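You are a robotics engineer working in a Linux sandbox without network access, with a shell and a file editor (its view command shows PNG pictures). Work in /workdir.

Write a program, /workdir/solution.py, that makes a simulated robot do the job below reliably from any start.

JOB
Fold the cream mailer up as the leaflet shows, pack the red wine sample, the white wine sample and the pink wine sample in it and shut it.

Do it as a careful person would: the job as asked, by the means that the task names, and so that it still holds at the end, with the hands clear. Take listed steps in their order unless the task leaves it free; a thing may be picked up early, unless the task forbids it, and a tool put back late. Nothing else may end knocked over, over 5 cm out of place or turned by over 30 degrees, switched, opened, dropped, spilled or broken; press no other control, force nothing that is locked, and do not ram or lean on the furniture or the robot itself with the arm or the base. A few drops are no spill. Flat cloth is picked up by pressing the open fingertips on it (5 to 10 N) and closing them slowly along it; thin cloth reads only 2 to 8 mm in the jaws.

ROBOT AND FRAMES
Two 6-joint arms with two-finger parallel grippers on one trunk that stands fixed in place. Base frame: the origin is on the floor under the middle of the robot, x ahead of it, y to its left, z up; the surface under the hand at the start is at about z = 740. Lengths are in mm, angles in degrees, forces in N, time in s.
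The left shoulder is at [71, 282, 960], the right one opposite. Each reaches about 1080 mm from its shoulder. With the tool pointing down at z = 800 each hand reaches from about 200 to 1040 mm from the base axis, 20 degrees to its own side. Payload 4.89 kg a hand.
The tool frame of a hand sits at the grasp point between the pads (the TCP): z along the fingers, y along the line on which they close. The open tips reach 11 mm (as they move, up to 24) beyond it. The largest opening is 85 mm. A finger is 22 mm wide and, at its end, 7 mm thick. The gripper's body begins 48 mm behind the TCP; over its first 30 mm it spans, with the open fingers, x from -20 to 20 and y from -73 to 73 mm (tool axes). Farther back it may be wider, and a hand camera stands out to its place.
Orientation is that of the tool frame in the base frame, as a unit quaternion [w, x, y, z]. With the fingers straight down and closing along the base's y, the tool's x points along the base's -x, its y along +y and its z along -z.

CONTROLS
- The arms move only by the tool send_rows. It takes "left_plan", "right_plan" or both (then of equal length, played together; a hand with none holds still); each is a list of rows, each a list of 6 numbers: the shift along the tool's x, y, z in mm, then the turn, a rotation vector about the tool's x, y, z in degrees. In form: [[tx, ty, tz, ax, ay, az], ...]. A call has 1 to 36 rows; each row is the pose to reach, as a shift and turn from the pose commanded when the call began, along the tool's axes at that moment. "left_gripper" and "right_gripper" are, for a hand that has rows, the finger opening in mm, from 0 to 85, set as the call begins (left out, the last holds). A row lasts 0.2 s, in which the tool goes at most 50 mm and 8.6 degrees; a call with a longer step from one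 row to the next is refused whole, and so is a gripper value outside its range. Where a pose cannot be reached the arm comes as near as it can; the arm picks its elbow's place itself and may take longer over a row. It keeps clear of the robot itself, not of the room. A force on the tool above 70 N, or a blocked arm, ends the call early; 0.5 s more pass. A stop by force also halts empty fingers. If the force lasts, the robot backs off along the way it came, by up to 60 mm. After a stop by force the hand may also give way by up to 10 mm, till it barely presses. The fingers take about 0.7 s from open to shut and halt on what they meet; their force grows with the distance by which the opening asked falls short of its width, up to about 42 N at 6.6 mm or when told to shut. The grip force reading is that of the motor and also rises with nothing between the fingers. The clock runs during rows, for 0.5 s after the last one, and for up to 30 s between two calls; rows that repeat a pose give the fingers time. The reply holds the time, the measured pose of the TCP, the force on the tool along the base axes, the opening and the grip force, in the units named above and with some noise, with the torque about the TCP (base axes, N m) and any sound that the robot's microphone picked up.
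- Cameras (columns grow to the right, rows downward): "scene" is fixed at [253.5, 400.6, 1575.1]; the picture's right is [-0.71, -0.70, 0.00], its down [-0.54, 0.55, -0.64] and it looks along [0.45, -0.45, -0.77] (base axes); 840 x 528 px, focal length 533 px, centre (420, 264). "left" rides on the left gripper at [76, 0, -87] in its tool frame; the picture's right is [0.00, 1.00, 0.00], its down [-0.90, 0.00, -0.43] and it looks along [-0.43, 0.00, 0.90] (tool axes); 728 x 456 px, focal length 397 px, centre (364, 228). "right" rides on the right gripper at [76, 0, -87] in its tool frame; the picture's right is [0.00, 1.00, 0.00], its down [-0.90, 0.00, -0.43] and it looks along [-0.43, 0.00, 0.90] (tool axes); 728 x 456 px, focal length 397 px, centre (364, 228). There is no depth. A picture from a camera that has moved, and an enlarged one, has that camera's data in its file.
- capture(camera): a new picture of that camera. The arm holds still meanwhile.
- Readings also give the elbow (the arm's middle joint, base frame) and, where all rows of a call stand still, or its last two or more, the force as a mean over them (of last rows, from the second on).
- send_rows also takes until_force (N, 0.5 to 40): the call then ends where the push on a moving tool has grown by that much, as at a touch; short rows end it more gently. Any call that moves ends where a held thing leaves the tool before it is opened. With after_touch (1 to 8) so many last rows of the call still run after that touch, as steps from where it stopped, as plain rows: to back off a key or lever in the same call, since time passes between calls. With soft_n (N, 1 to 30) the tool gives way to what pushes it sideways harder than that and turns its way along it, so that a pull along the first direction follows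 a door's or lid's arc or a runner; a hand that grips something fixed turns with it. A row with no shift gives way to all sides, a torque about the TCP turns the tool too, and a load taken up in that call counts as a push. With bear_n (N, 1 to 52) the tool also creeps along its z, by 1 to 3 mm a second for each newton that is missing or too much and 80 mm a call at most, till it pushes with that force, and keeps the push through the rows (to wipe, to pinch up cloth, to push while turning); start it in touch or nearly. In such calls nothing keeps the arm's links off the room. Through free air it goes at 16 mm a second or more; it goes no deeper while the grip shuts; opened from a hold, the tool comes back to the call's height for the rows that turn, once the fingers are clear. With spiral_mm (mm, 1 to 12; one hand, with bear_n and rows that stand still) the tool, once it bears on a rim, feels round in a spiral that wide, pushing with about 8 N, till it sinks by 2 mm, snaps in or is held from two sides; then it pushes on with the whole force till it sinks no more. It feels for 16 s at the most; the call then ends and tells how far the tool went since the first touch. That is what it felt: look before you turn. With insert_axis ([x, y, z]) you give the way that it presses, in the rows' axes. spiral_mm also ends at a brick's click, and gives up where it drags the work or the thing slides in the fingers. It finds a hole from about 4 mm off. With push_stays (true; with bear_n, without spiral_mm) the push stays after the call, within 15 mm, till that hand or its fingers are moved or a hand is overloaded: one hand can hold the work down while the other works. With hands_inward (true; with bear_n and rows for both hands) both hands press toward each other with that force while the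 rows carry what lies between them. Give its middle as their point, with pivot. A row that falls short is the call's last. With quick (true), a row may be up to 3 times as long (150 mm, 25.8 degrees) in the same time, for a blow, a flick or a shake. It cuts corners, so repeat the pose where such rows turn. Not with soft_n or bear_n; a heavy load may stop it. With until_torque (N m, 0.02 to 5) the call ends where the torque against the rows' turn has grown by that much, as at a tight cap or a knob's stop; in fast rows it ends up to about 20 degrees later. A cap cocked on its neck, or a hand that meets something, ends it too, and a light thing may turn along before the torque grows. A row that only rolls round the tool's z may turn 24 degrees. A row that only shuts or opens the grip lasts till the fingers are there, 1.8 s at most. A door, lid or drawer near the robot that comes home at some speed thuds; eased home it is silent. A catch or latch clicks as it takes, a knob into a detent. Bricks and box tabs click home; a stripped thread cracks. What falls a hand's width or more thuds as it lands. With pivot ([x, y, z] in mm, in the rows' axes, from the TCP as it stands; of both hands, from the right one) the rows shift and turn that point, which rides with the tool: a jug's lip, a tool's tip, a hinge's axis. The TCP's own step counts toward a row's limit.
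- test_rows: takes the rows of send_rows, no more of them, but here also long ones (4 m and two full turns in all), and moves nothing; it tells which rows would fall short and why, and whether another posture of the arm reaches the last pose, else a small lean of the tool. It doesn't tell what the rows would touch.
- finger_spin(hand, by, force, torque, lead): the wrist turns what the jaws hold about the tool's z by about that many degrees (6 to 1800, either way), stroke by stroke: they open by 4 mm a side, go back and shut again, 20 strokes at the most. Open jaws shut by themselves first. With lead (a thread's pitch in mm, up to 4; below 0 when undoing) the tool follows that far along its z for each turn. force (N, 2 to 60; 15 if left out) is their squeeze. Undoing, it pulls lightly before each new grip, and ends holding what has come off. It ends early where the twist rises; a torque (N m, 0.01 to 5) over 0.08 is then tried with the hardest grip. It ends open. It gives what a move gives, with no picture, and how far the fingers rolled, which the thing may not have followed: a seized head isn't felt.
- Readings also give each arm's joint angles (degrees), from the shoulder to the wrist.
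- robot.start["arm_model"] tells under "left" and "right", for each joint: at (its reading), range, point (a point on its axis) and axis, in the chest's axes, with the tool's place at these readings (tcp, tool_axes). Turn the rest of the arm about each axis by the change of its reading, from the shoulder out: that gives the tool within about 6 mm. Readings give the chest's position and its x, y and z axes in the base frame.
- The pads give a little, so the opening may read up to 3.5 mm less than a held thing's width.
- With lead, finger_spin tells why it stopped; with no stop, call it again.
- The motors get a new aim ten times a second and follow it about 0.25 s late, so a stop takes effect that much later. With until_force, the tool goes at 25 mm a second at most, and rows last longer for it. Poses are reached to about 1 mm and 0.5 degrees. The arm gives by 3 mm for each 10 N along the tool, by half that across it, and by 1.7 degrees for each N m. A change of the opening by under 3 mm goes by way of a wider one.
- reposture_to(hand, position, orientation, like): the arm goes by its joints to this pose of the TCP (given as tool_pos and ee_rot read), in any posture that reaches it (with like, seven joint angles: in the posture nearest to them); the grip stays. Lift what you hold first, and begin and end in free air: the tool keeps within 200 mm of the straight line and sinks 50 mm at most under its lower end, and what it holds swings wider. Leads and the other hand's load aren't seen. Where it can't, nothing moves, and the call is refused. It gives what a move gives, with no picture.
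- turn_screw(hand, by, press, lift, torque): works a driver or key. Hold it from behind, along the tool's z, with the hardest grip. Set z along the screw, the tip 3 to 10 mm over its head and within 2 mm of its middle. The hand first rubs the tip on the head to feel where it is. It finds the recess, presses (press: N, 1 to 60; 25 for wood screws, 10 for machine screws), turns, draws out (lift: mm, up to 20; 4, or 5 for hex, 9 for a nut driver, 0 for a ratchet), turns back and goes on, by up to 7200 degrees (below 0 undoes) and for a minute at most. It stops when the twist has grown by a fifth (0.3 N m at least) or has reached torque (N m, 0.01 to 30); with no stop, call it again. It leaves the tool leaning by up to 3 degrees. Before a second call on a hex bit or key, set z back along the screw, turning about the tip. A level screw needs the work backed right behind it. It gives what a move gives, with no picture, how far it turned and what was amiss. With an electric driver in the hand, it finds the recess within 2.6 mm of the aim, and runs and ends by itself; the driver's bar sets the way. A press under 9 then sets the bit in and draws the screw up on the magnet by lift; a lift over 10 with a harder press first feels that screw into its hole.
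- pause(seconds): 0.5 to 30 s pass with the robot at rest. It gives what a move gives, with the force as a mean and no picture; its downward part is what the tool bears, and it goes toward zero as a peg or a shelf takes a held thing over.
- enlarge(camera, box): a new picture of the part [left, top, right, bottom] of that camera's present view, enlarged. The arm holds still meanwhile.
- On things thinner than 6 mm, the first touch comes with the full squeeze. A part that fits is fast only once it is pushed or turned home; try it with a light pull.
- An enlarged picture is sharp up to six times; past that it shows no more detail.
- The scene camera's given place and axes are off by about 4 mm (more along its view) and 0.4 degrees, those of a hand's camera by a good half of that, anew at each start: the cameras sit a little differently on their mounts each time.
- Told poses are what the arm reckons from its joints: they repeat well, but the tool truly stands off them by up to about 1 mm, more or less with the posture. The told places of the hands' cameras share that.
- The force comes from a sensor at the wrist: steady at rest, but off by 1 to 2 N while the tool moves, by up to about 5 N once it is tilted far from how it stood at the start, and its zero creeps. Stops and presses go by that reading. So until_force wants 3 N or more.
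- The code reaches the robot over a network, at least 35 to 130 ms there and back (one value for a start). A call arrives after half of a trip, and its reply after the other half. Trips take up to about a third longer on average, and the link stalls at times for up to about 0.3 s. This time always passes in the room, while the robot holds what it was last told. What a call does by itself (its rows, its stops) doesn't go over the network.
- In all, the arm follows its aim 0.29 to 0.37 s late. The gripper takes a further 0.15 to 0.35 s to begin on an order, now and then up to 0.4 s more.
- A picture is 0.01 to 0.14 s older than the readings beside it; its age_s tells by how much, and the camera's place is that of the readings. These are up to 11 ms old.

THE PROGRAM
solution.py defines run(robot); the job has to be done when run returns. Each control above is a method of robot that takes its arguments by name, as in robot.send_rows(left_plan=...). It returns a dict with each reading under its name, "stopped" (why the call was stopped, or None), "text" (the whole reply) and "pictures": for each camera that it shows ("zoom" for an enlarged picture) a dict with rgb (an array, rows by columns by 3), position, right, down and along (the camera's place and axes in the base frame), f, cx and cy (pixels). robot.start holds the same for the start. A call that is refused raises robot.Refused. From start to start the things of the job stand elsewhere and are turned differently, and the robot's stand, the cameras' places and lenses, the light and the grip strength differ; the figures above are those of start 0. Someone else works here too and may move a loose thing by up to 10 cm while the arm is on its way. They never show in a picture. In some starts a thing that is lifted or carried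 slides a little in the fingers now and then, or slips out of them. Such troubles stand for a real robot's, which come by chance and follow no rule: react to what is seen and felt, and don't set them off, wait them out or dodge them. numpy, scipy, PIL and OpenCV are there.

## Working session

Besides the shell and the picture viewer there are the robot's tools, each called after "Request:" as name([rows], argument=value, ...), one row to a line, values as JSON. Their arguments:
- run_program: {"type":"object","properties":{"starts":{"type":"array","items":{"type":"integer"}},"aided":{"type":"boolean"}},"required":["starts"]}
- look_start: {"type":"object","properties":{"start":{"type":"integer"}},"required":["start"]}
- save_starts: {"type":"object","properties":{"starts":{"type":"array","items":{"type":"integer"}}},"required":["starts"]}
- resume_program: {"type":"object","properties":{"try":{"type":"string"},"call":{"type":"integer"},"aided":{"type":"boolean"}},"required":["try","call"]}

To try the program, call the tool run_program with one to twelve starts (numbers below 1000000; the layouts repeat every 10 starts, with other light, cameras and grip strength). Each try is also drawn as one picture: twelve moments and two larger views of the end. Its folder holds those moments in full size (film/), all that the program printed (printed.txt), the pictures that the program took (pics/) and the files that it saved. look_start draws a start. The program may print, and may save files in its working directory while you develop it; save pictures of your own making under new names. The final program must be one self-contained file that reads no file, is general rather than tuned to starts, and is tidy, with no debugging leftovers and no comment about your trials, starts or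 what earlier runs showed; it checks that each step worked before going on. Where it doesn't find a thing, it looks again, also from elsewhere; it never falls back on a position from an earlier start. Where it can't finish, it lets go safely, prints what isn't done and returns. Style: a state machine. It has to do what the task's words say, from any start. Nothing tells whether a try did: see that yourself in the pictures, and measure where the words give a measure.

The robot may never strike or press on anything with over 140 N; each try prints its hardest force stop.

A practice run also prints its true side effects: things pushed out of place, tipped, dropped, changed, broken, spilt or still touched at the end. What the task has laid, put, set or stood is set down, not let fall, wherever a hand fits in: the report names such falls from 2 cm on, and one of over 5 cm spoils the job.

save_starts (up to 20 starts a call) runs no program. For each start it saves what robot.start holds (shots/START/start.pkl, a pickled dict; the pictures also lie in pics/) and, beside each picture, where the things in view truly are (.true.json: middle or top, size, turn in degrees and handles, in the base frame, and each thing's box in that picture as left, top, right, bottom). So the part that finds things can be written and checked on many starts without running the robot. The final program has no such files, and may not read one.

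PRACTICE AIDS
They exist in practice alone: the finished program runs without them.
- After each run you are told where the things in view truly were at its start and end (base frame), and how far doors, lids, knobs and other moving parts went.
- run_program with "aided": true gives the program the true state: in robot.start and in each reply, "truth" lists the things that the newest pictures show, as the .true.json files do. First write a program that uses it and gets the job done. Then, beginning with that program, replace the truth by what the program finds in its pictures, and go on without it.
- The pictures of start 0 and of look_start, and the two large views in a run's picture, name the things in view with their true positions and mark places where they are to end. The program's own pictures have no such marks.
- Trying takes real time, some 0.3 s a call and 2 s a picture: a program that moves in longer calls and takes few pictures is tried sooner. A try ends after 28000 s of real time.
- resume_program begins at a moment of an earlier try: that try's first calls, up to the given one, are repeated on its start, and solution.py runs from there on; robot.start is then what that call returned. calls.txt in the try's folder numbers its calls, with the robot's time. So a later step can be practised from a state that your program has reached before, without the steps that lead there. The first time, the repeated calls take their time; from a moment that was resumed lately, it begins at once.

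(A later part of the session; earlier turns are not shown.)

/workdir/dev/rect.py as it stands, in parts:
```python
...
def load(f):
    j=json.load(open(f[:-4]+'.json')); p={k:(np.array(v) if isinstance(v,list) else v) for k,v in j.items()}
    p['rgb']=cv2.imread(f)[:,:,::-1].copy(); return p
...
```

```bash
cd /workdir/dev; cat pk.py job.py
```

```text
# ---------------------------------------------------------------- the bottles

BERTHS = (-62, 62, 0)                               # where the bottles lie across the box
BODY = -9.0                                         # middle of a bottle's body, from the middle of its length
UPRIGHT_GRASPS = ((12, 0), (16, 0), (21, 0))        # (lean, skew); these fit into the box
FAR_GRASPS = [(lean, skew) for lean in (15, 25, 35, 45) for skew in (0, 15, -15, 30, -30)]


def grasp(bottle, end, lean, skew=0, height=0):
    """The tool pose on a lying bottle; the camera is toward this end, and the hand leans that way."""
    z = vec(0, -end * sind(lean), -cosd(lean))
    return bottle @ pose((0, BODY, 0), turn(Z, skew)) @ pose((height + 3 + 11 * sind(lean)) * Z - tip_length(46) * z, axes(z, end * Y))


class Packing(Bench):
    def hand_for(self, wine):
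        return LEFT if self.bottles[wine].place[1, 3] > self.box[1, 3] else RIGHT

    def choose_grasp(self, side, bottle, grasps):
        """The first of these grasps that the hand reaches with its camera toward the robot, or None."""
        homeward = unit(vec(60, -side * 420, TABLE) - bottle[:3, 3]) @ bottle[:3, 1]
        ends = [end for end in sorted((1, -1), key=lambda end: -end * homeward) if end * homeward > -0.3]
        for lean, skew in grasps:
            for end in ends:
                if self.arms.reaches(side, [grasp(bottle, end, lean, skew, height) for height in (100, -5)]):
                    return end, lean, skew

    def pick(self, side, wine, grasps):
        """Takes the bottle up, after a look from above and another from close by; gives the grasp."""
        a = self.arms
        for _ in range(3):
            bottle = self.bottles[wine].place
            hold = self.choose_grasp(side, bottle, grasps)
            require(hold, f'the {wine} wine is out of reach')
            over = lambda height: grasp(bottle, *hold, height)
            if a.aim[side][2, 3] > TABLE + 200:
                a.move(side, [self.beside(side, 300)])
            for height in (100, 28):
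                a.move(side, [over(height)], grip=85 if hold[2] else 66, rest=1)
                seen = find_bottles([self.view(side)], self.edge).get(wine)
                if not seen:
                    del self.bottles[wine]
                    raise Setback(f'the {wine} wine is not where it was')
                self.bottles[wine] = seen
                shift, turned = apart(seen.place, bottle)
                if shift > 15 or turned > 10:
                    a.move(side, [over(100)])
                    break
                bottle = seen.place
            else:
                a.move(side, [over(22)])
                require(not a.move(side, [over(0)], until_force=8), f'the fingers met something beside the {wine} wine')
                a.move(side, [over(0)], grip=0)
                require(41 < a.gap(side) < 50, f'the {wine} wine is not in the fingers')
                a.carrying = side
                del self.bottles[wine]
                a.move(side, [over(22)], speed=12)
                return hold[:2]
        raise Setback(f'the {wine} wine keeps moving')

    def release(self, side, low):
        a = self.arms
        a.move(side, [low], speed=4, rest=1)
        a.carrying = None
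        a.move(side, [low], grip=52, rest=3)

    def beside(self, side, height):
        return self.at(side, vec(300, 0, height), tilted(78, 0), -Y)

    def free_spot(self, side, near, lane, taken):
        """The nearest place on this side of the box's lane where a bottle lies free and is easy to reach, or None."""
        points, clear = self.room
        others = [bottle.rim() for bottle in self.bottles.values() if bottle is not near]
        good = (clear & (side * (lane - points[..., 1]) > 350)
                & (np.hypot(points[..., 0] - 60, points[..., 1] + side * 420) < 860) & (points[..., 0] > self.edge + 80))
        spots = points[good]
        spots = spots[KDTree(np.vstack([taken, *others])[:, :2]).query(spots[:, :2])[0] > 95]
        return min(spots, key=lambda spot: np.linalg.norm(spot - near.place[:3, 3]), default=None)

    def move_aside(self, wine, lane, taken):
        """Carries a bottle low over the table to a free place beside the lane."""
        a, side = self.arms, LEFT if self.bottles[wine].place[1, 3] > lane else RIGHT
        spot = self.free_spot(side, self.bottles[wine], lane, taken)
        require(spot is not None, f'there is no free place for the {wine} wine')
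        end, lean = self.pick(side, wine, FAR_GRASPS)
        lying = pose(spot, turn(Z, 90 * end))
        a.move(side, [grasp(lying, end, lean, 0, 22), grasp(lying, end, lean, 0, 10)], speed=30)
        self.release(side, grasp(lying, end, lean, 0, -0.5))
        self.bottles[wine] = Thing(BOTTLE, lying)
        a.move(side, [a.shifted(side, 120 * Z), self.beside(side, 300)])

    def slid(self, side, bottle):
        """How far the carried bottle is from where it should be, along its length."""
        views = [self.view(side)]
        seen = fit(search(Thing(BOTTLE, bottle), views, 20, 4, [0]), views)
        return (inv(bottle) @ seen.place)[1, 3] if support(seen, views) >= 10 else 0

    def lay(self, side, end, lean, berth):
        """Takes the carried bottle round the lid and over a side wall, and lays it as near its berth as the hand fits."""
        a = self.arms
        u = np.clip(berth, -30, 30)
        lying = lambda u, height: self.box @ pose((u, 4, 3 + height), turn(Z, 90 + 90 * end))
        there = apply(inv(self.box), a.aim[side][:3, 3])
        wide = pose(self.box[:3, 0] * side * max(0, 260 - side * there[0])) @ a.aim[side]
        a.move(side, [wide, grasp(lying(side * 240, 22), end, lean)], speed=35, rest=1)
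        slid = self.slid(side, lying(side * 240, 22))
        self.confirm(-side)
        over = lambda u, height: grasp(lying(u, height) @ pose((0, -slid, 0)), end, lean)
        a.move(side, [over(side * 185, 82), over(u, 82), over(u, 12)], speed=35)
        self.release(side, over(u, -0.5))
        a.move(side, [over(u, 26)], speed=12)
        if u != berth:
            self.nudge(side, u - np.sign(berth) * 40, -2, berth)
        self.leave_box(side)

    def nudge(self, side, u, v, berth):
        """Lowers the shut fingers into the box at (u, v) and pushes a bottle from there into its berth."""
        way = np.sign(berth - u)
        finger = lambda u, height: self.at(side, vec(side * u, v, height), tilted(78, 0), -Y)
        self.arms.move(side, [finger(u, 30)] * 3, grip=0, speed=25)
        require(not self.arms.move(side, [finger(u, 8)], until_force=8), 'the fingers came down on a bottle')
        self.arms.move(side, [finger(berth - way * 34, 8), finger(berth - way * 40, 8)], speed=10)

    def leave_box(self, side):
        self.arms.move(side, [self.at(side, vec(u, -5, height), tilted(78, 0), -Y) for u, height in ((0, 100), (150, 200))])

    def contents(self):
        """The wine-coloured cells in the box in the last views, as (u, v)."""
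        chart = Chart(self.views, 18)
        cells = apply(inv(self.box), chart.points[chart.layer('wine') > 0.5])[:, :2]
        return cells[(abs(cells) < (92, 55)).all(1)]


# ---------------------------------------------------------------- the lid

HINGE = vec(65.0, 66.3)                             # the lid's crease (v, height): the back wall leans out a little
UPRIGHT = 97                                        # how far the lid stands open while its crease is straight
LID = 113.3


def on_lid(opening, along, inward, u=0.0):
    """A point that rides with the lid, when that stands open by this angle."""
    return vec(u, HINGE[0] - along * cosd(opening) - inward * sind(opening),
               HINGE[1] + along * sind(opening) - inward * cosd(opening))


def on_flap(opening, fold, along, outward, u=0.0):
    return on_lid(opening, LID + along * cosd(fold) + outward * sind(fold), along * sind(fold) - outward * cosd(fold), u)


class Shutting(Bench):
    def on_flap_edge(self, side, along, gap=3, opening=UPRIGHT, fold=0):
        """The fingers astride the tuck flap, their tips this far from its crease."""
        z = (on_flap(opening, fold, 0, 0) - on_flap(opening, fold, 1, 0)) * cosd(30) - X * sind(30)
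        return self.at(side, on_flap(opening, fold, along, 0, 10 + along / 2), z, X, gap)

    def hold_lid(self, side):
        a = self.arms
        clear = self.on_flap_edge(side, 85, 45)
        a.move(side, [pose(self.box[:3, 0] * side * 100 + 30 * Z) @ clear, clear], grip=45)
        self.confirm(-side)
        a.move(side, [self.on_flap_edge(side, 20)])
        a.move(side, [a.aim[side]], grip=0)
        require(1 < a.gap(side) < 6, 'the tuck flap is not in the fingers')

    def leave_lid(self, side):
        a = self.arms
        clear = self.on_flap_edge(side, 85, 45)
        a.move(side, [a.aim[side]], grip=45, rest=2)
        a.move(side, [clear, pose(self.box[:3, 0] * side * 100 + 30 * Z) @ clear])

    def wing(self, side):
        """Bends a wing so far that it springs back square to the lid, which the other hand holds."""
        a = self.arms

        def push(angle, radius=43, along=68):
            out, inward = swing(angle, radius) - (0, SKIN)
            heading = 90 + np.interp(angle, (0, 60, 150), (12, 0, -18))
            return self.touch(side, on_lid(UPRIGHT, along, inward, 92 + out), vec(-sind(angle), -cosd(angle), 0), tilted(35, heading), -Y)
        self.hold_lid(-side)
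        a.move(side, [push(-20, 150, 120), push(-20, 100), push(-20)], grip=0)
        a.move(side, [push(t) for t in [*range(0, 161, 10), 168]], speed=12, rest=1)
        a.move(side, [push(t) for t in (150, 125, 100, 75)] + [push(70, 90), self.at(side, vec(250, -20, 200), tilted(50, 90), -Y)], speed=25)
        self.leave_lid(-side)

    def backstop(self, room=1.0, u=25, height=48):
        """The right fingertips behind the back wall."""
        return self.touch(RIGHT, vec(u, 65.5 + room, height), -Y, tilted(30, 115), -Y)

    def crease_flap(self):
        """Bends the tuck flap forward, while the other hand keeps the box from sliding back."""
        a = self.arms
        hold = lambda fold, give, along=20, gap=3: self.on_flap_edge(LEFT, along, gap, UPRIGHT - give, fold)
        self.hold_lid(LEFT)
        a.move(RIGHT, [self.backstop(25, 190, 90), self.backstop(14)], grip=0)
        a.move(RIGHT, [self.backstop()], speed=6)
        a.move(LEFT, [hold(t, min(t, 7)) for t in range(5, 96, 5)], speed=20, rest=1)
        a.move(LEFT, [hold(t, (t - 48) / 6.5) for t in (85, 72, 60, 50)], speed=20)
        a.move(LEFT, [a.aim[LEFT]], grip=35, rest=2)
        a.move(LEFT, [hold(50, 0, 95, 35)])

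    def before_flap(self, opening, fold, along, room=0):
        """The left fingertips on the outside of the flap."""
        normal = on_flap(opening, fold, 0, 0) - on_flap(opening, fold, 0, 1)
        z = tilted(min(opening + 15, 85), 0) * cosd(20) - X * sind(20)
        return self.touch(LEFT, on_flap(opening, fold, along, SKIN + room, -22), normal, z, X)

    def on_top(self, opening, room=0):
        return self.touch(RIGHT, on_lid(opening, 75, -SKIN - room, 20), -Z, tilted(55, 100), -Y)

    def tuck_flap_in(self):
        """Leads the lid down by its flap till that is behind the front wall; the right hand then holds the lid there."""
        a, flap = self.arms, self.before_flap
        a.move(LEFT, [flap(UPRIGHT, 48, 48, 70), flap(UPRIGHT, 48, 48, 14)], grip=0)
        a.move(LEFT, [flap(*p) for p in ((96, 50, 48), (93, 60, 47), (90, 70, 45), (86, 80, 42), (83, 90, 39), (80, 102, 37))], speed=12, rest=1)
        a.move(LEFT, [flap(t, 102, 37) for t in (75, 70, 65, 60, 54, 48, 42, 36, 32, 28, 25)], speed=8, rest=1)
        a.move(RIGHT, [self.backstop(15, 40, 120), self.on_top(24, 25)], speed=25)
        a.move(RIGHT, [self.on_top(20)], speed=6)
        a.move(LEFT, [flap(25, 102, 30, 35), flap(25, 102, 0, 110)], speed=15)

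    def press_lid(self):
        a = self.arms
        a.move(RIGHT, [self.on_top(t) for t in (15, 10, 5, 2, -1)], speed=5, rest=2)
        a.move(RIGHT, [a.shifted(RIGHT, 100 * Z)], speed=20)


# ---------------------------------------------------------------- the state machine

def sided(side, angles):
    return {f'{NAME[side]} {name}': angle for name, angle in angles.items()}


ROLLED = {'outer wall': 90, 'wall top': 80, 'inner wall': 99, 'front ear': 90, 'back ear': 90}


class Job(Placing, Folding, Packing, Shutting):
    """Each state does one step, checks it and names the next state. After a setback the same state is tried again."""

    def __init__(self, robot):
        super().__init__(robot)
        self.setbacks = Counter()
        self.lane = None
        self.packed = 0

    def survey(self):
        views = self.overview(25 * self.setbacks['survey'])
        blank = search(Thing(MAILER, pose((800, 0, TABLE))), views[:2], 300, 20, range(0, 360, 6))
        blank = fit(search(blank, views, 24, 8, range(-6, 7, 3)), views, mounts=self.mounts)
        require(support(blank, views) > 100 and min(support(blank, [view]) for view in views) > -5, 'the flat mailer is not to be seen')
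        self.mailer, self.edge = blank, table_edge(views, 0)
        chart = Chart(views)
        self.room = chart.points, chart.share('green', 64) > 0.97
        self.bottles.update(find_bottles(views, self.edge))
        require(len(self.bottles) == 3, 'not all three wine samples are to be seen')
        return 'make_room'

    def goal(self, inward=OVERHANG):
        return pose((self.edge + inward, self.lane, TABLE), turn(Z, -90))

    def make_room(self):
        """Chooses the lane in which the box is folded, and takes out of the way what lies there."""
        def in_lane(lane):
            return [wine for wine, bottle in self.bottles.items() if (abs(bottle.rim()[:, 1] - lane + 20) < 285).any()]
        if self.setbacks['make_room']:
            self.bottles.update(find_bottles(self.overview(), self.edge))
        if self.lane is None:
            self.lane = min(range(-60, 61, 10), key=lambda lane: (len(in_lane(lane)), abs(lane - self.box[1, 3] / 4)))
        swept = self.swept(self.goal())
        for wine, bottle in list(self.bottles.items()):
            if wine in in_lane(self.lane) or KDTree(swept[:, :2]).query(bottle.rim()[:, :2])[0].min() < 12:
                self.move_aside(wine, self.lane, swept)
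        return 'place_blank'

    def place_blank(self):
        goal = self.goal()
        for _ in range(9):
            self.observe()
            shift, turned = apart(self.box, goal)
            if shift < 20 and turned < 1.5 and self.overhangs():
                return 'raise_back_wall'
            if self.can_pull(goal):
                self.pull_blank(goal)
            elif turned > 12:
                self.turn_blank((-90 - heading_of(self.box) + 180) % 360 - 180)
            else:
                self.shove(self.squared(max(self.box[0, 3] + 8, goal[0, 3] + 15)))
        raise Setback("the blank does not come to the table's edge")

    def squared(self, x):
        return pose((x, self.box[1, 3], TABLE), turn(Z, -90))

    def keep_overhang(self):
        if not self.overhangs():
            self.shove(self.squared(self.edge + OVERHANG))
            self.observe()
            require(self.overhangs(), "the mailer does not come back to the table's edge")

    def raise_back_wall(self):
        if self.angle('back wall') < 50:
            self.keep_overhang()
            if self.angle('back wall') < 15:
                self.loosen_back()
            self.back_wall()
            self.observe({'back wall': 65, 'lid': 0})
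        require(self.angle('back wall') > 50, 'the back wall does not stand')
        return 'raise_front_wall'

    def raise_front_wall(self):
        if self.angle('front wall') < 50:
            self.keep_overhang()
            self.front_wall()
            self.observe({'front wall': 69})
        require(self.angle('front wall') > 50, 'the front wall does not stand')
        return 'fold_ears'

    def fold_ears(self):
        for side in NAME:
            folded = lambda: min(self.angle('front ear', side), self.angle('back ear', side)) > 60
            if not folded():
                self.keep_overhang()
                self.ears(side)
                self.observe(sided(side, {'front ear': 82, 'back ear': 82}))
            require(folded(), f'a {NAME[side]} ear is not folded in')
        self.keep_overhang()
        return 'raise_outer_walls'

    def raise_outer_walls(self):
        for side in (RIGHT, LEFT):
            if self.angle('outer wall', side) < 35:
                self.outer_wall(side)
                self.observe(sided(side, {'outer wall': 45, 'inner wall': 1}))
            require(self.angle('outer wall', side) > 35, f'the {NAME[side]} outer wall does not stand')
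        return 'roll_inner_walls'

    def roll_inner_walls(self):
        a = self.arms
        self.stand_walls(RIGHT)
        self.roll_wall(LEFT)
        self.lock_wall(LEFT)
        a.move(RIGHT, [a.shifted(RIGHT, 80 * Z), self.at(RIGHT, vec(190, -10, 190), -Z, X - Y)])
        self.mailer = self.mailer.changed(angles={**sided(LEFT, ROLLED), 'front wall': 83, 'back wall': 83})
        self.observe(sides=[RIGHT])
        self.roll_wall(RIGHT)
        self.lock_wall(RIGHT)
        self.mailer = self.mailer.changed(angles=sided(RIGHT, ROLLED))
        self.carry_box(self.goal(85))
        self.seat_walls()
        self.observe({'left wing': 0, 'right wing': 0, 'tuck flap': 0})
        require(min(self.angle('outer wall', side) for side in NAME) > 84, 'a side wall has come undone')
        return 'pack'

    def pack(self):
        """One bottle at a time; each is first seen in its berth."""
        if self.packed == len(BERTHS):
            return 'fold_wings'
        berth, cells = BERTHS[self.packed], self.contents()
        for filled in BERTHS[:self.packed]:
            cells = cells[cells[:, 0] * np.sign(filled) < abs(filled) - 32]
        print('cells', len(cells), cells.mean(0) if len(cells) else '')
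        if len(cells) > 40:
            (u, v), way = cells.mean(0), np.sign(berth - cells[:, 0].mean())
            if abs(u - berth) < 9 or not berth:
                self.packed += 1
                return 'pack'
            self.setbacks['nudge'] += 1
            require(self.setbacks['nudge'] < 6, 'a bottle does not go into its berth')
            start = way * (np.percentile(way * cells[:, 0], 3) - 18)
            side = RIGHT if start > 0 else LEFT
            self.arms.move(side, [self.at(side, vec(*place), tilted(78, 0), -Y) for place in ((150, -5, 200), (side * start, v, 100))])
            self.nudge(side, start, v, berth)
            self.leave_box(side)
        else:
            self.fetch(berth)
        self.observe()
        return 'pack'

    def fetch(self, berth):
        if not self.bottles:
            self.bottles = find_bottles(self.overview(20 * (self.setbacks['pack'] % 3)), self.edge)
            require(self.bottles, 'a wine sample is not to be seen')
            return
        wine = next(iter(self.bottles))
        side, bottle = self.hand_for(wine), self.bottles[wine].place
        if self.choose_grasp(side, bottle, UPRIGHT_GRASPS):
            self.lay(side, *self.pick(side, wine, UPRIGHT_GRASPS), berth)
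        else:
            self.move_aside(wine, self.box[1, 3], self.mailer.rim())

    def fold_wings(self):
        for side in NAME:
            if self.angle('wing', side) < 75:
                self.wing(side)
                self.observe(sided(side, {'wing': 87}))
            require(self.angle('wing', side) > 75, f'the {NAME[side]} wing is not folded in')
        return 'shut_lid'

    def shut_lid(self):
        self.crease_flap()
        self.tuck_flap_in()
        self.press_lid()
        self.observe({'lid': 96, 'tuck flap': 82})
        require(self.angle('back wall') + self.angle('lid') > 174, 'the lid does not stay shut')
        return None

    def run(self):
        state, recover = 'survey', False
        while state:
            try:
                if recover:
                    self.withdraw()
                    if state not in ('survey', 'make_room'):
                        self.observe()
                state, recover = getattr(self, state)(), False
            except (Setback, self.arms.robot.Refused) as setback:
                print(f'{state}: {setback}')
                self.setbacks[state] += 1
                recover = True
                if self.setbacks[state] > (7 if state == 'pack' else 3):
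                    return self.give_up(state)
        print('The mailer is folded, packed and shut.')

    def give_up(self, state):
        print(f"Not done: {state.replace('_', ' ')}, and the steps after it.")
        try:
            self.withdraw()
        except (Setback, self.arms.robot.Refused) as setback:
            print(f'The hands are not clear: {setback}')


def run(robot):
    Job(robot).run()
```

```bash
cd /workdir/dev; cat dbg.py mock.py tm.py dr.py; echo -----; cat model.py; echo ----; cat v1.py; cat mont.py
```

```text
import time, pickle
MOCK=False
np.set_printoptions(precision=1, suppress=True, linewidth=250)
class Dbg(Arms):
    def __init__(s,robot):
        super().__init__(robot); s.truth={}; s.n=0; s.t0=time.time(); s.B=np.eye(4); s.log=[]; s.take(robot.start); s.tag=''
    def take(s,r):
        ab=lambda n:'base' if n=='cream mailer' else 'lid' if n=='cream mailer lid' else ''.join(w[0] for w in n.split()[2:]) if n.startswith('cream mailer ') else n.split()[0]
        s.fresh={ab(t['name']):t for t in r.get('truth') or []}; s.truth.update(s.fresh)
    def box(s):
        m=s.truth['base']; return pose([m['centre'][0],m['centre'][1],740],turn(Z,m['yaw']))
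    def look(s,*cams,tag=''):
        F={}
        for c in cams:
            r=s.robot.capture(camera=NAME.get(c,c)); s.n+=1; s.take(r); F.update(s.fresh)
        b=F.get('base')
        print(f'#{s.n} LOOK',tag,' '.join(f"{n}={t['now']:.0f}" for n,t in sorted(F.items()) if 'now' in t), b and (b['centre'],b['yaw'],b['tilt']))
        s.log.append(dict(n=s.n,tag=tag,B=s.box() if 'base' in s.truth else s.B,A={n:t['now'] for n,t in s.truth.items() if 'now' in t},H={NAME[h]:(s.measured(h),float(s.read(h,'finger_gap'))) for h in NAME}))
        if not MOCK: pickle.dump(s.log,open('log.pkl','wb'))
        return r
    def note(s):
        s.n+=1; r=s.reply
        if MOCK: return
        extra=[l for l in r['text'].split('\n') if not any(l.startswith(k) for k in('time_s','left_','right_','chest','left joints allow','right joints allow'))]
        Bi=inv(s.B); o=f"#{s.n} t={r['time_s']} ({time.time()-s.t0:.0f})"
        for h in NAME:
            P=s.measured(h); g=float(s.read(h,'finger_gap'))
            o+=f" | {NAME[h][0]}{apply(Bi@P,[0,0,tip_length(min(g,85))])} F{Bi[:3,:3]@s.read(h,'force')} g{g}"
        print(o,[e[:150] for e in extra] or '')
        if r['stopped'] and not s.allow and 'left the tool' not in r['stopped'] and 'as was asked' not in r['stopped'] or 'out of reach' in r['text']:
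            s.look('scene',LEFT,RIGHT,tag='ABORT'); raise SystemExit
    allow=False
"""kinematic stand-in for the robot: checks reach / clearances of every row"""
import sys, numpy as np, pickle
import model as M
from scipy.spatial.transform import Rotation as Rot
class Mock:
    mock=True
    class Refused(Exception): pass
    def __init__(s,B,verbose=True):
        s.B=B; s.P={'left':M.T([600,330,1000],M.frame(-M.Z,-M.X)),'right':M.T([600,-250,1040],M.frame(-M.Z,-M.X))}; s.g={'left':85,'right':85}
        s.t=0; s.n=0; s.A={}; s.verbose=verbose; s.q={h:M.ik(h,P)['q'] for h,P in s.P.items()}; s.ims=[]; s.start=s.reply()
    def reply(s):
        r={'stopped':None,'text':'','time_s':s.t,'pictures':{}}
        for h,P in s.P.items():
            x,y,z,w=Rot.from_matrix(P[:3,:3]).as_quat()
            r.update({h+'_tool_pos':P[:3,3],h+'_ee_rot':[w,x,y,z],h+'_force':[0,0,0],h+'_finger_gap':s.g[h],h+'_finger_force':0})
        r['truth']=[{'name':'cream mailer','centre':list(s.B[:3,3]),'yaw':np.degrees(np.arctan2(s.B[1,0],s.B[0,0])),'tilt':0}]
        return r
    def pause(s,seconds): s.n+=1; return s.reply()
    def capture(s,camera): s.n+=1; return s.reply()
    def send_rows(s,**k):
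        s.n+=1; P0=dict(s.P); hs=[h for h in P0 if h+'_plan' in k]; N=len(k[hs[0]+'_plan'])
        for h in hs: s.g[h]=k.get(h+'_gripper',s.g[h])
        W=dict(D=0,q5=90,q6=0,dq=0,gg=999,aa=999,tab=999,arm=999,q3=0); bad=''
        for i in range(N):
            for h in hs:
                r=k[h+'_plan'][i]; P=P0[h]@M.T(r[:3],Rot.from_rotvec(r[3:],degrees=True).as_matrix())
                d,a=M.dist(s.P[h],P)
                if d>50 or a>8.6: bad+=' STEP'
                s.P[h]=P; K=M.ik(h,P); q=K['q']
                if not K['ok']: bad+=f' UNREACH{i}'
                W['D']=max(W['D'],K['D']); W['q5']=min(W['q5'],q[4],180-q[4]); W['q6']=max(W['q6'],abs(q[5])); W['q3']=max(W['q3'],q[2]); W['dq']=max(W['dq'],abs(q-s.q[h]).max()); s.q[h]=q
                p=M.tf(P,np.vstack(M.gripper(s.g[h])[2:])); p=p[p[:,0]>s.edge-3]
                if len(p): W['tab']=min(W['tab'],p[:,2].min()-740)
                W['arm']=min(W['arm'],min([min(a[2],b[2])-r-740 for a,b,r in K['caps'] if max(a[0],b[0])+r>s.edge]+[999]))
            if i%3==0 or i==N-1:
                R=M.check(s.B,{h:(s.P[h],s.g[h]) for h in s.P},quiet=True); W['gg']=min(W['gg'],R['gg']); W['aa']=min(W['aa'],R['aa'])
        if 'bear_n' in k or 'until_force' in k:
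            for h in hs:
                z=M.tf(s.P[h],np.vstack(M.gripper(s.g[h])))[:,2].min()
                if z<760: s.P[h]=M.T([0,0,(743 if 'bear_n' in k else 740)-z])@s.P[h]
        s.t+=N*.2+.6
        warn=bad or W['D']>800 or W['q5']<15 or W['q6']>165 or W['dq']>20 or W['gg']<15 or W['aa']<15 or W['tab']<-1 or W['arm']<25
        if s.verbose or warn: print(f"#{s.n} t={s.t:.0f} {'+'.join(hs)} {N}rows",' '.join(f'{a}={b:.0f}' for a,b in W.items()),'<<<<'+bad if warn else '')
        r=s.reply()
        if 'until_force' in k: r['stopped']='force'
        return r
import sys; sys.path.insert(0,'/workdir'); sys.path.insert(0,'/workdir/dev')
import numpy as np, solution as S, mock, model as M, pickle
LAY=[(753,-89,-110),(736,-152,-91),(756,189,-65),(714,83,-84),(766,79,-130),(861,-40,129),(754,69,-52),(740,-12,-75),(724,-12,-71),(836,54,55)]
k=int(sys.argv[1]); x,y,t=LAY[k] if len(sys.argv)<4 else eval(sys.argv[3])
r=mock.Mock(M.T([x,y,740],M.rot(M.Z,t)),verbose=sys.argv[2:3]==['v']); r.edge=670 if k==5 else 606
logs=[]
old=S.Dbg.__init__
def init(s,robot): old(s,robot); logs.append(s.log)
S.Dbg.__init__=init
S.MOCK=True; S.run(r); print('time',r.t); pickle.dump(logs[0],open('/workdir/dev/mocklog.pkl','wb'))
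"""draw logged moments: dr.py logfile idx[:k=v,...] ..."""
import sys,pickle; from model import *
L=pickle.load(open(sys.argv[1],'rb')); ims=[]
if len(sys.argv)==2:
    for i,l in enumerate(L): print(i,l['n'],l['tag'])
    sys.exit()
for a in sys.argv[2:]:
    i,_,o=a.partition(':'); l=L[int(i)]; A=dict(l['A'])
    for kv in filter(None,o.split(',')): k,v=kv.split('='); A[k]=float(v)
    check(l['B'],l['H'],A,tag=l['tag'])
    ims+=[draw(l['B'],l['H'],A,tag=l['tag'],eye=e,arms=False,size=(460,380),sc=1.0) for e in((-.6,-1,.7),(1,0,0.001),(0.001,-1,0.001))]
sheet(ims)
-----
"""Offline model: arms, grippers, mailer; reach, clearance and drawing."""
import numpy as np, cv2
from scipy.spatial import cKDTree, ConvexHull
from lib0 import *
def ik(h,P):
    """joint angles + link points, usual posture. returns None when out of reach"""
    m=1 if h=='left' else -1
    M=np.diag([1,m,1.]); p=M@P[:3,3]; z=M@P[:3,2]; x=M@P[:3,0]
    wc=p-242*z; S=V(60,420,960); d=wc-S; r=np.hypot(d[0],d[1])
    if r<135: return None
    a=np.arctan2(d[1],d[0])+np.arcsin(134/r)
    f=V(np.cos(a),np.sin(a),0); n=V(-np.sin(a),np.cos(a),0)
    j5=np.cross(z,n); s5=np.linalg.norm(j5); j5/=s5
    w2=wc-100*j5; w1=w2+127*n
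    rr=(w1-S)@f; hh=w1[2]-960; D=np.hypot(rr,hh)
    c=(D*D-425**2-392**2)/(2*425*392)
    ok=c<np.cos(np.radians(2)); c=min(c,1)
    q3=np.arccos(c); q2=np.arctan2(rr,hh)-np.arctan2(392*np.sin(q3),425+392*np.cos(q3))
    el=S-7*n+425*(f*np.sin(q2)+Z*np.cos(q2))
    q4=np.degrees(q2+q3)+90-np.degrees(np.arctan2(j5@f,j5[2]))
    q4=(q4+66)%360-66
    q5=np.degrees(np.arctan2(s5,-z@n))
    ref=-j5; q6=np.degrees(np.arctan2(np.cross(ref,x)@z,ref@x))
    q=V(-np.degrees(a),np.degrees(q2),np.degrees(q3),q4,q5,q6)
    caps=[(S-138*n,el-131*n,56),(el-150*n,el+30*n,60),(el,w1,42),(w1+50*n,w2,43),(w2-55*j5,wc,43),(wc-58*z,wc+100*z,43)]
    return dict(q=q,D=D,ok=ok and abs(q6)<175 and q4<273 and q5<170,caps=[(M@u,M@v,r) for u,v,r in caps])
def boxv(x0,x1,y0,y1,z0,z1): return np.array([[x,y,z] for x in(x0,x1) for y in(y0,y1) for z in(z0,z1)],float)
def prism(w,yz): return np.array([[x,y,z] for x in(-w,w) for y,z in yz],float)
def bar(w,a,b,r):
    t=np.radians(np.arange(0,360,45)); return prism(w,[(c[0]+r*np.cos(k),c[1]+r*np.sin(k)) for c in(a,b) for k in t])
def tipz(g): return -77.5+np.sqrt(57.5**2-(g/2-5.5)**2)+44.5
def gripper(g):
    y=g/2; t=tipz(g); parts=[]
    al=np.arcsin(37/57.5)-np.arcsin((y-5.5)/57.5)
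    drv=(30.6+31.5*np.cos(al)+3.76*np.sin(al),-83.5+31.5*np.sin(al)-3.76*np.cos(al))
    side=[boxv(-11,11,y,y+7,t-37.5,t),prism(8,[(y+7,t-5),(y+12,t-7),(y+14.5,t-37),(y+7,t-37)]),
          bar(13.5,(y+7.7,t-44.5),(y+25.7,t-51),6.5),bar(13.5,(y+25.7,t-51),drv,6),bar(19.5,(y+7.7,t-44.5),(13.2,-77.5),6),bar(12,drv,(30.6,-83.5),7)]
    for s in side: parts+=[s,s*[1,-1,1]]
    k=np.radians(np.arange(0,360,30))
    parts.append(boxv(-30,30,-42,42,-95,-70))
    parts.append(np.array([[38*np.cos(a),38*np.sin(a),z] for a in k for z in(-142,-90)]))
    Rc=frame([-.43,0,.9],[.9,0,.43])
    parts.append(boxv(-15,15,-22,22,-28,0)@Rc.T+[76,0,-87])
    parts.append(bar(6,(0,0),(0,0),6)+[0,0,0]) ; parts[-1]=np.array([[x,yy,z] for x,z in((36,-135),(36,-123),(82,-108),(82,-120)) for yy in(-6,6)],float)
    parts.append(boxv(-60,-36,-18,18,-122,-80))
    return parts
def sample(v,step=2.5):
    H=ConvexHull(v); out=[]
    for tri in v[H.simplices]:
        n=int(max(np.linalg.norm(tri-np.roll(tri,1,0),axis=1))/step)+1
        i,j=np.mgrid[0:n+1,0:n+1]; m=i+j<=n
        out.append(tri[0]+np.outer(i[m]/n,tri[1]-tri[0])+np.outer(j[m]/n,tri[2]-tri[0]))
    P=np.vstack(out); return P[np.unique(np.round(P/step*1.5),axis=0,return_index=True)[1]]
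_c={}
def gpts(g):
    g=round(g)
    if g not in _c:
        L=[sample(v,2.5 if i<12 else 5) for i,v in enumerate(gripper(g))]
        _c[g]=(np.vstack(L),np.concatenate([[i]*len(l) for i,l in enumerate(L)]))
    return _c[g]
PN=['pad','pad','back','back','foll','foll','coup','coup','spr','spr','drv','drv','palm','base','cam','arm','plug']
def sym(h): return h+[(-u,v) for u,v in h[::-1]]
EAR=[(100,61.5),(151,61.5),(155,66),(155,106),(130,120),(100,122)]
PAN={'base':(None,None,None,sym([(103.2,-58.5),(103.2,58.5)])),
 'fw':('base',(0,-58.5),(-1,0),sym([(100,-58.5),(100,-123.7)])),
 'bw':('base',(0,58.5),(1,0),sym([(100,58.5),(100,123.7)])),
 'lid':('bw',(0,123.7),(1,0),sym([(93,123.7),(93,237)])),
 'tf':('lid',(0,237),(1,0),sym([(88.5,237),(88.5,279),(82,292),(69,297.5)]))}
for c,m in(('r',1),('l',-1)):
    f=lambda L,k=1:[(m*u,k*v) for u,v in L]
    PAN[c+'fe']=('fw',(100*m,0),(0,-m),f(EAR,-1)); PAN[c+'be']=('bw',(100*m,0),(0,-m),f(EAR))
    PAN[c+'ow']=('base',(103.2*m,0),(0,-m),f([(103.2,-60),(168.3,-60),(168.3,60),(103.2,60)]))
    PAN[c+'wt']=(c+'ow',(168.3*m,0),(0,-m),f([(168.3,-56.7),(175.1,-56.7),(175.1,56.7),(168.3,56.7)]))
    PAN[c+'iw']=(c+'wt',(175.1*m,0),(0,-m),f([(175.1,-56.4),(239,-53.5),(239,53.5),(175.1,56.4)]))
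    PAN[c+'lw']=('lid',(92*m,0),(0,-m),f([(92,126),(101,127),(111,131),(121,138),(141,161),(149,174),(149,211),(92,231)]))
def ptf(n,A):
    par,pv,ax,_=PAN[n]
    if par is None: return np.eye(4)
    R=rot([*ax,0],A.get(n,0)); p=V(*pv,1.5)
    return ptf(par,A)@T(p-R@p,R)
def ppt(n,A,u,v,z=1.5): return (ptf(n,A)@[u,v,z,1])[:3]
def panels(A): return {n:np.array([[u,v,z,1] for u,v in PAN[n][3] for z in(0.1,2.9)])@ptf(n,A).T[:,:3] for n in PAN}
def pdist(n,A,pts):
    """distance from points (box frame) to a panel"""
    I=inv(ptf(n,A)); q=pts@I[:3,:3].T+I[:3,3]; E=ConvexHull(np.array(PAN[n][3],float)).equations
    e=(q[:,:2]@E[:,:2].T+E[:,2]).max(1); zz=np.abs(q[:,2]-1.5)-1.4
    return np.where((e>0)|(zz>0),np.hypot(np.maximum(e,0),np.maximum(zz,0)),np.maximum(e,zz))
def tf(P,pts): return pts@P[:3,:3].T+P[:3,3]
def segd(pts,a,b):
    d=b-a; t=np.clip((pts-a)@d/(d@d),0,1); return np.linalg.norm(pts-a-np.outer(t,d),axis=1)
def check(B,hands,A=None,near=6,tag='',quiet=False):
    """hands: {h:(pose in base frame, gap)}"""
    o=tag; K={}; G={}; res={}
    for h,(P,g) in hands.items():
        k=K[h]=ik(h,P); pts,lab=gpts(g); G[h]=W=tf(P,pts); Q=tf(inv(B),W)
        o+=f" | {h[0]} {'' if k['ok'] else 'UNREACH '}D{k['D']:.0f} q{np.round(k['q']).astype(int)}"
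        zmin=min(min(a[2],b[2])-r for a,b,r in k['caps'])-740
        if zmin<25: o+=f' ARMLOW {zmin:.0f}'
        i=Q[:,2].argmin()
        if Q[i,2]<near: o+=f' table:{PN[lab[i]]}{Q[i,2]:.1f}'
        if A is not None:
            for n in PAN:
                d=pdist(n,A,Q); i=d.argmin(); res[h,n]=d[i]
                if d[i]<near: o+=f' {n}:{PN[lab[i]]}{d[i]:.1f}'
    if len(hands)==2:
        gg=cKDTree(G['left'][::3]).query(G['right'][::3])[0].min(); aa=1e9
        for h,k in(('left','right'),('right','left')):
            for a,b,r in K[h]['caps']:
                aa=min(aa,segd(G[k][::10],a,b).min()-r)
                for c,d,r2 in K[k]['caps']: aa=min(aa,segd(np.linspace(c,d,15),a,b).min()-r-r2)
        o+=f' | grips {gg:.0f} arms {aa:.0f}'; res['gg']=gg; res['aa']=aa
    res['text']=o
    if not quiet: print(o)
    return res
def draw(B,hands,A,eye=(-.6,-1,.7),sc=1.3,size=(560,460),c=(0,20,70),arms=True,tag=''):
    objs=[(v,(225,205,150) if n[-1]!='e' else (230,170,120)) for n,v in panels(A).items()]
    for h,(P,g) in hands.items():
        col=(90,110,200) if h=='left' else (200,90,90)
        objs+=[(tf(inv(B)@P,v),col) for v in gripper(g)]
        if arms:
            for a,b,r in ik(h,P)['caps'][2:]:
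                F=frame(b-a,[.3,.5,.7]); k=np.radians(np.arange(0,360,30)); ring=np.outer(np.cos(k),F[:,0])*r+np.outer(np.sin(k),F[:,1])*r
                objs.append((tf(inv(B),np.vstack([a+ring,b+ring])),tuple(.5*x+110 for x in col)))
    e=unit(eye); rt=unit(np.cross(Z,e)) if abs(e[2])<.999 else X; up=np.cross(e,rt); W,H=size
    im=np.full((H,W,3),245,np.uint8); zb=np.full((H,W),-1e9); ids=np.zeros((H,W),int)
    for oi,(v,col) in enumerate(objs):
        Hh=ConvexHull(v); q=np.c_[W/2+sc*(v-c)@rt,H/2-sc*(v-c)@up,(v-c)@e]
        for s,eq in zip(Hh.simplices,Hh.equations):
            if eq[:3]@e<1e-3: continue
            t=q[s]; x0,y0=np.maximum(t[:,:2].min(0).astype(int),0); x1,y1=np.minimum(t[:,:2].max(0).astype(int)+2,[W,H])
            if x1<=x0 or y1<=y0: continue
            try: Mi=inv(np.c_[t[:,:2],np.ones(3)])
            except Exception: continue
            xx,yy=np.meshgrid(np.arange(x0,x1),np.arange(y0,y1)); w=np.stack([xx,yy,xx*0+1],-1)@Mi
            z=w@t[:,2]; m=(w>-1e-6).all(-1)&(z>zb[y0:y1,x0:x1])
            zb[y0:y1,x0:x1][m]=z[m]; ids[y0:y1,x0:x1][m]=oi+1
            im[y0:y1,x0:x1][m]=np.array(col)*(.55+.45*abs(eq[:3]@unit(e+[.2,.1,.8])))
    im[1:][ids[1:]!=ids[:-1]]=30; im[:,1:][ids[:,1:]!=ids[:,:-1]]=30
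    cv2.putText(im,tag,(5,16),0,.5,(0,0,0),1); return im
def sheet(ims,cols=3,name='v'):
    while len(ims)%cols: ims=ims+[ims[0]*0]
    cv2.imwrite(f'/workdir/pics/{name}.png',np.vstack([np.hstack(ims[i:i+cols]) for i in range(0,len(ims),cols)])[:,:,::-1])
def tipP(B,p,z,x,pt=(0,0,24)):
    R=frame(z,x); return B@T(V(*p)-R@V(*pt),R)
if __name__=='__main__':
    print(ik('left',T([701.2,334.7,991.5],frame(-Z,-X)))['q'],ik('right',T([721.8,13.2,765.9],q2R([-0.013,-0.05,0.971,0.231])))['q'],ik('left',T([685.6,351,766.1],q2R([-0.002,-0.052,0.999,0])))['q'])
    B=T([714,83,740],rot(Z,-84)); ims=[]
    for th in (0,90,130):
        A={'fw':th}; p=ppt('fw',A,-20,-123 if th==0 else -112,0)
        H={'left':(tipP(B,p,[0.2,.1+th/200,-1],-Y,(-11,0,24)),0),'right':(tipP(B,[0,5,8],[-.55,-.2,-1],-Y),0)}
        check(B,H,A); ims.append(draw(B,H,A))
    sheet(ims)
----
import sys,time,json; sys.path.insert(0,'/workdir/dev')
exec(open('/workdir/dev/core.py').read()); exec(open('/workdir/dev/eyes.py').read())
from rect import load
np.set_printoptions(precision=1,suppress=True,linewidth=200)
def heading_of(m): return np.degrees(np.arctan2(m[1,0],m[0,0]))
def vload(s,f,gap=85):
    p=load(f); cam=pose(p['position'],axes(p['along'],p['right']))
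    return View(s,p,cam@inv(pose((76,0,-87),axes((-.43,0,.9),Y))),gap)
def show(view,*things):
    im=np.uint8(view.rgb*view.clear[...,None]+(1-view.clear[...,None])*(view.rgb*.6+(0,60,90)))
    for thing in things:
        t=Trace(view,thing); f,o=t.edges(6)
        for p,s,ol,ff,oo in zip(t.pixels,t.seen,t.outline,f,o):
            if s: cv2.circle(im,tuple(np.round(p).astype(int).tolist()),2 if ol else 1,(0,0,255) if ff and abs(oo)<2.5 else (255,0,0) if ol else (255,0,255),-1)
    return im
def sheet(ims,cols,sc=.6):
    ims=[cv2.resize(i,None,fx=sc,fy=sc,interpolation=cv2.INTER_AREA) for i in ims]
    while len(ims)%cols: ims.append(ims[0]*0)
    cv2.imwrite('/workdir/pics/m.png',np.vstack([np.hstack(ims[i:i+cols]) for i in range(0,len(ims),cols)])[:,:,::-1])
if __name__=='__main__':
  ims=[]
  for k in range(10):
    V=[vload(s,f'/workdir/shots/{k}/pics/000_{n}.png') for s,n in NAME.items()]
    T={t['name']:t for c in('left','right','scene') for t in json.load(open(f'/workdir/shots/{k}/pics/000_{c}.true.json'))['things']}
    t0=time.time()
    m=search(Thing(MAILER,pose((800,0,TABLE))),V,300,20,range(0,360,6)); m=search(m,V,24,8,range(-6,7,3)); t1=time.time()
    m=fit(m,V); t=T['cream mailer']
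    e=table_edge(V,0); B=find_bottles(V,e)
    print(k,m.place[:2,3]-t['centre'][:2],support(m,V),e,[table_edge([v],0) for v in V],*[f"| {n} {b.place[:2,3]-T[n+' wine sample']['centre'][:2]} {(heading_of(b.place)-T[n+' wine sample']['yaw']+180)%360-180:.0f} s{support(b,V)}" for n,b in B.items()],round(time.time()-t1,1)); B=B.values()
    ims+=[show(v,m,*B) for v in V]
  sheet(ims,4)
import sys,glob
from PIL import Image,ImageDraw
# mont.py out cols scale files...
out,cols,sc=sys.argv[1],int(sys.argv[2]),float(sys.argv[3]); fs=sys.argv[4:]
ims=[Image.open(f).convert('RGB') for f in fs]
w=int(max(i.width for i in ims)*sc); h=int(max(i.height for i in ims)*sc)
W=Image.new('RGB',(w*cols,h*((len(ims)+cols-1)//cols)))
for k,(f,i) in enumerate(zip(fs,ims)):
    i=i.resize((int(i.width*sc),int(i.height*sc)),Image.LANCZOS); ImageDraw.Draw(i).text((4,4),f.split('/')[-1][:-4],fill=(255,255,0),font_size=16)
    W.paste(i,((k%cols)*w,(k//cols)*h))
W.save('/workdir/pics/'+out+'.png')
```

```bash
cd /workdir; ls runs | tail -5; head -12 runs/028_start3/calls.txt; ls runs/028_start3 runs/028_start3/pics | head -40; cat dev/rect.py | head -20; python3 - <<'E'
import json
T=json.load(open('/workdir/shots/3/pics/000_scene.true.json'))
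for t in T['things']: print({k:v for k,v in t.items() if k!='box'})
E
grep -h "test_rows" runs/*/calls.txt | head -3; grep -rh "in reach" runs/*/printed.txt | head -3
```

```text
024_start3
025_start3
026_start3
027_start3
028_start3
1 2.8 s send_rows
2 4.5 s send_rows
3 6.3 s send_rows
4 9.0 s send_rows
5 10.8 s send_rows
6 10.9 s capture
7 11.1 s capture
8 14.0 s send_rows
9 16.4 s send_rows
10 20.5 s send_rows
11 22.6 s send_rows
12 24.1 s send_rows
runs/028_start3:
calls.txt
film
film.png
log.pkl
pics
printed.txt
solution.py

runs/028_start3/pics:
230_right.json
230_right.png
231_scene.json
231_scene.png
232_right.json
232_right.png
236_scene.json
236_scene.png
237_right.json
237_right.png
241_scene.json
241_scene.png
242_right.json
242_right.png
245_scene.json
245_scene.png
246_left.json
246_left.png
248_scene.json
248_scene.png
249_left.json
249_left.png
251_scene.json
251_scene.png
252_left.json
252_left.png
254_scene.json
254_scene.png
255_left.json
255_left.png
import numpy as np,cv2,json
def load(f):
    j=json.load(open(f[:-4]+'.json')); p={k:(np.array(v) if isinstance(v,list) else v) for k,v in j.items()}
    p['rgb']=cv2.imread(f)[:,:,::-1].copy(); return p
def proj(p,P):
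    d=P-p['position']; z=d@p['along']
    return np.stack([p['cx']+p['f']*(d@p['right'])/z,p['cy']+p['f']*(d@p['down'])/z],-1)
def rect(p,c,yaw,u0,u1,v0,v1,s,z=742.5):
    u,v=np.meshgrid(np.arange(u0,u1,1/s),np.arange(v1,v0,-1/s)); a=np.radians(yaw)
    P=np.stack([c[0]+u*np.cos(a)-v*np.sin(a),c[1]+u*np.sin(a)+v*np.cos(a),0*u+z],-1)
    q=proj(p,P).astype(np.float32)
    return cv2.remap(p['rgb'],q[...,0]-.5,q[...,1]-.5,cv2.INTER_CUBIC)
def grid(im,u0,u1,v0,v1,s):
    o=im.copy()
    for u in range(u0,u1,10): cv2.line(o,(int((u-u0)*s),0),(int((u-u0)*s),9999),(255,0,0) if u%50==0 else (0,0,255),1)
    for v in range(v0,v1,10): cv2.line(o,(0,int((v1-v)*s)),(9999,int((v1-v)*s)),(255,0,0) if v%50==0 else (0,0,255),1)
    o=cv2.addWeighted(im,.65,o,.35,0)
    for u in range(u0,u1,10):
        if u%50==0: cv2.putText(o,str(u),(int((u-u0)*s),14),0,.5,(255,0,255),1)
    for v in range(v0,v1,10):
{'name': 'cream mailer', 'centre': [714.0, 83.0, 741.0], 'size': [206.0, 117.0, 3.0], 'yaw': -84.0, 'tilt': 0, 'foot_top_z': [740.0, 743.0]}
{'name': 'red wine sample', 'centre': [801.0, 374.0, 748.0], 'size': [46.0, 96.0, 17.0], 'yaw': -155.0, 'tilt': 0, 'foot_top_z': [740.0, 757.0]}
{'name': 'cream mailer inside', 'top': [718.0, 84.0, 743.0], 'size': [162.0, 90.0], 'yaw': -84.0}
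{'name': 'white wine sample', 'centre': [1004.0, 289.0, 748.0], 'size': [46.0, 96.0, 17.0], 'yaw': -152.0, 'tilt': 0, 'foot_top_z': [740.0, 757.0]}
{'name': 'pink wine sample', 'centre': [980.0, -104.0, 748.0], 'size': [46.0, 96.0, 17.0], 'yaw': -32.0, 'tilt': 0, 'foot_top_z': [740.0, 757.0]}
{'name': 'cream mailer left front ear', 'centre': [611.0, 198.0, 741.0], 'handles': [[613.0, 219.0, 741.0]], 'moves': 'turns', 'axis': [0.99, 0.11, 0.0], 'pivot': [612.0, 172.0, 741.0], 'now': -0.0, 'shut_open': [90.0, 0.0]}
{'name': 'cream mailer left inner wall', 'centre': [691.0, 289.0, 741.0], 'handles': [[688.0, 313.0, 741.0]], 'moves': 'turns', 'axis': [0.99, 0.11, 0.0], 'pivot': [695.0, 257.0, 741.0], 'now': 0.0, 'shut_open': [90.0, 0.0]}
{'name': 'cream mailer left wall top', 'centre': [695.0, 254.0, 741.0], 'moves': 'turns', 'axis': [0.99, 0.11, 0.0], 'pivot': [695.0, 250.0, 741.0], 'now': 0.0, 'shut_open': [90.0, 0.0]}
{'name': 'cream mailer left outer wall', 'centre': [699.0, 218.0, 741.0], 'moves': 'turns', 'axis': [0.99, 0.11, 0.0], 'pivot': [703.0, 186.0, 741.0], 'now': -0.0, 'shut_open': [90.0, 0.0]}
{'name': 'cream mailer right front ear', 'centre': [639.0, -52.0, 741.0], 'handles': [[645.0, -72.0, 741.0]], 'moves': 'turns', 'axis': [-0.99, -0.11, 0.0], 'pivot': [634.0, -26.0, 741.0], 'now': -0.0, 'shut_open': [90.0, 0.0]}
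{'name': 'cream mailer right inner wall', 'centre': [737.0, -123.0, 741.0], 'handles': [[740.0, -147.0, 741.0]], 'moves': 'turns', 'axis': [-0.99, -0.11, 0.0], 'pivot': [734.0, -91.0, 741.0], 'now': 0.0, 'shut_open': [90.0, 0.0]}
{'name': 'cream mailer right wall top', 'centre': [734.0, -88.0, 741.0], 'moves': 'turns', 'axis': [-0.99, -0.11, 0.0], 'pivot': [733.0, -84.0, 741.0], 'now': 0.0, 'shut_open': [90.0, 0.0]}
{'name': 'cream mailer front wall', 'centre': [624.0, 73.0, 741.0], 'moves': 'turns', 'axis': [-0.11, 0.99, 0.0], 'pivot': [656.0, 77.0, 741.0], 'now': 0.0, 'shut_open': [90.0, 0.0]}
{'name': 'cream mailer left back ear', 'centre': [789.0, 218.0, 741.0], 'handles': [[783.0, 238.0, 741.0]], 'moves': 'turns', 'axis': [0.99, 0.11, 0.0], 'pivot': [794.0, 193.0, 741.0], 'now': 0.0, 'shut_open': [90.0, 0.0]}
{'name': 'cream mailer right outer wall', 'centre': [730.0, -52.0, 741.0], 'moves': 'turns', 'axis': [-0.99, -0.11, 0.0], 'pivot': [726.0, -19.0, 741.0], 'now': -0.0, 'shut_open': [90.0, 0.0]}
{'name': 'cream mailer right back ear', 'centre': [818.0, -32.0, 741.0], 'handles': [[816.0, -53.0, 741.0]], 'moves': 'turns', 'axis': [-0.99, -0.11, 0.0], 'pivot': [817.0, -6.0, 741.0], 'now': 0.0, 'shut_open': [90.0, 0.0]}
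133 238.9 s test_rows
146 265.0 s test_rows
159 291.7 s test_rows
{'stopped': None, 'text': 'every row is in reach', 'every row is in reach': '', 'truth': [{'name': 'cream mailer', 'centre': [730.0, 64.0, 741.0], 'size': [206.0, 117.0, 3.0], 'yaw': -90.0, 'tilt': 0, 'foot_top_z': [740.0, 743.0]}, {'name': 'red wine sample', 'centre': [801.0, 374.0, 748.0], 'size': [46.0, 96.0, 17.0], 'yaw': -155.0, 'tilt': 0, 'foot_top_z': [740.0, 757.0]}, {'name': 'cream mailer inside', 'top': [734.0, 64.0, 743.0], 'size': [162.0, 90.0], 'yaw': -90.0}, {'name': 'white wine sample', 'centre': [1004.0, 289.0, 748.0], 'size': [46.0, 96.0, 17.0], 'yaw': -152.0, 'tilt': 0, 'foot_top_z': [740.0, 757.0]}, {'name': 'pink wine sample', 'centre': [980.0, -104.0, 748.0], 'size': [46.0, 96.0, 17.0], 'yaw': -32.0, 'tilt': 0, 'foot_top_z': [740.0, 757.0]}, {'name': 'cream mailer left lid wing', 'centre': [804.0, 180.0, 863.0], 'handles': [[806.0, 204.0, 875.0]], 'moves': 'turns', 'axis': [0.13, 0.0, 0.99], 'pivot': [804.0, 156.0, 861.0], 'now': 0.0, 'shut_open': [90.0, 0.0]}, {'name': 'cream mailer right lid wing', 'centre': [805.0, -52.0, 863.0], 'handles': [[806.0, -76.0, 875.0]], 'moves': 'turns', 'axis': [-0.13, 0.0, -0.99], 'pivot': [804.0, -28.0, 861.0], 'now': -0.7, 'shut_open': [90.0, 0.0]}, {'name': 'cream mailer left wall top', 'centre': [730.0, 164.0, 807.0], 'moves': 'turns', 'axis': [1.0, 0.0, 0.0], 'pivot': [730.0, 168.0, 807.0], 'now': 80.4, 'shut_open': [90.0, 0.0]}, {'name': 'cream mailer right wall top', 'centre': [731.0, -36.0, 807.0], 'moves': 'turns', 'axis': [-1.0, 0.0, 0.0], 'pivot': [731.0, -40.0, 807.0], 'now': 80.4, 'shut_open': [90.0, 0.0]}, {'name': 'cream mailer left outer wall', 'centre': [730.0, 168.0, 774.0], 'moves': 'turns', 'axis': [1.0, 0.0, 0.0], 'pivot': [730.0,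 167.0, 741.0], 'now': 89.6, 'shut_open': [90.0, 0.0]}, {'name': 'cream mailer right outer wall', 'centre': [731.0, -40.0, 774.0], 'moves': 'turns', 'axis': [-1.0, 0.0, 0.0], 'pivot': [731.0, -39.0, 741.0], 'now': 89.6, 'shut_open': [90.0, 0.0]}, {'name': 'cream mailer right front ear', 'centre': [694.0, -36.0, 775.0], 'handles': [[715.0, -36.0, 774.0]], 'moves': 'turns', 'axis': [-0.12, 0.0, 0.99], 'pivot': [668.0, -36.0, 775.0], 'now': 89.5, 'shut_open': [90.0, 0.0]}, {'name': 'cream mailer left front ear', 'centre': [694.0, 164.0, 775.0], 'handles': [[715.0, 164.0, 774.0]], 'moves': 'turns', 'axis': [0.12, 0.0, -0.99], 'pivot': [668.0, 164.0, 775.0], 'now': 89.5, 'shut_open': [90.0, 0.0]}, {'name': 'cream mailer left inner wall', 'centre': [730.0, 160.0, 776.0], 'handles': [[730.0, 160.0, 751.0]], 'moves': 'turns', 'axis': [1.0, 0.0, 0.0], 'pivot': [730.0, 161.0, 808.0], 'now': 98.9, 'shut_open': [90.0, 0.0]}, {'name': 'cream mailer right inner wall', 'centre': [731.0, -32.0, 776.0], 'handles': [[731.0, -32.0, 751.0]], 'moves': 'turns', 'axis': [-1.0, 0.0, 0.0], 'pivot': [731.0, -33.0, 808.0], 'now': 98.9, 'shut_open': [90.0, 0.0]}, {'name': 'cream mailer left back ear', 'centre': [767.0, 164.0, 775.0], 'handles': [[746.0, 164.0, 774.0]], 'moves': 'turns', 'axis': [0.12, 0.0, 0.99], 'pivot': [793.0, 164.0, 775.0], 'now': 89.5, 'shut_open': [90.0, 0.0]}], 'pictures': {}}
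```

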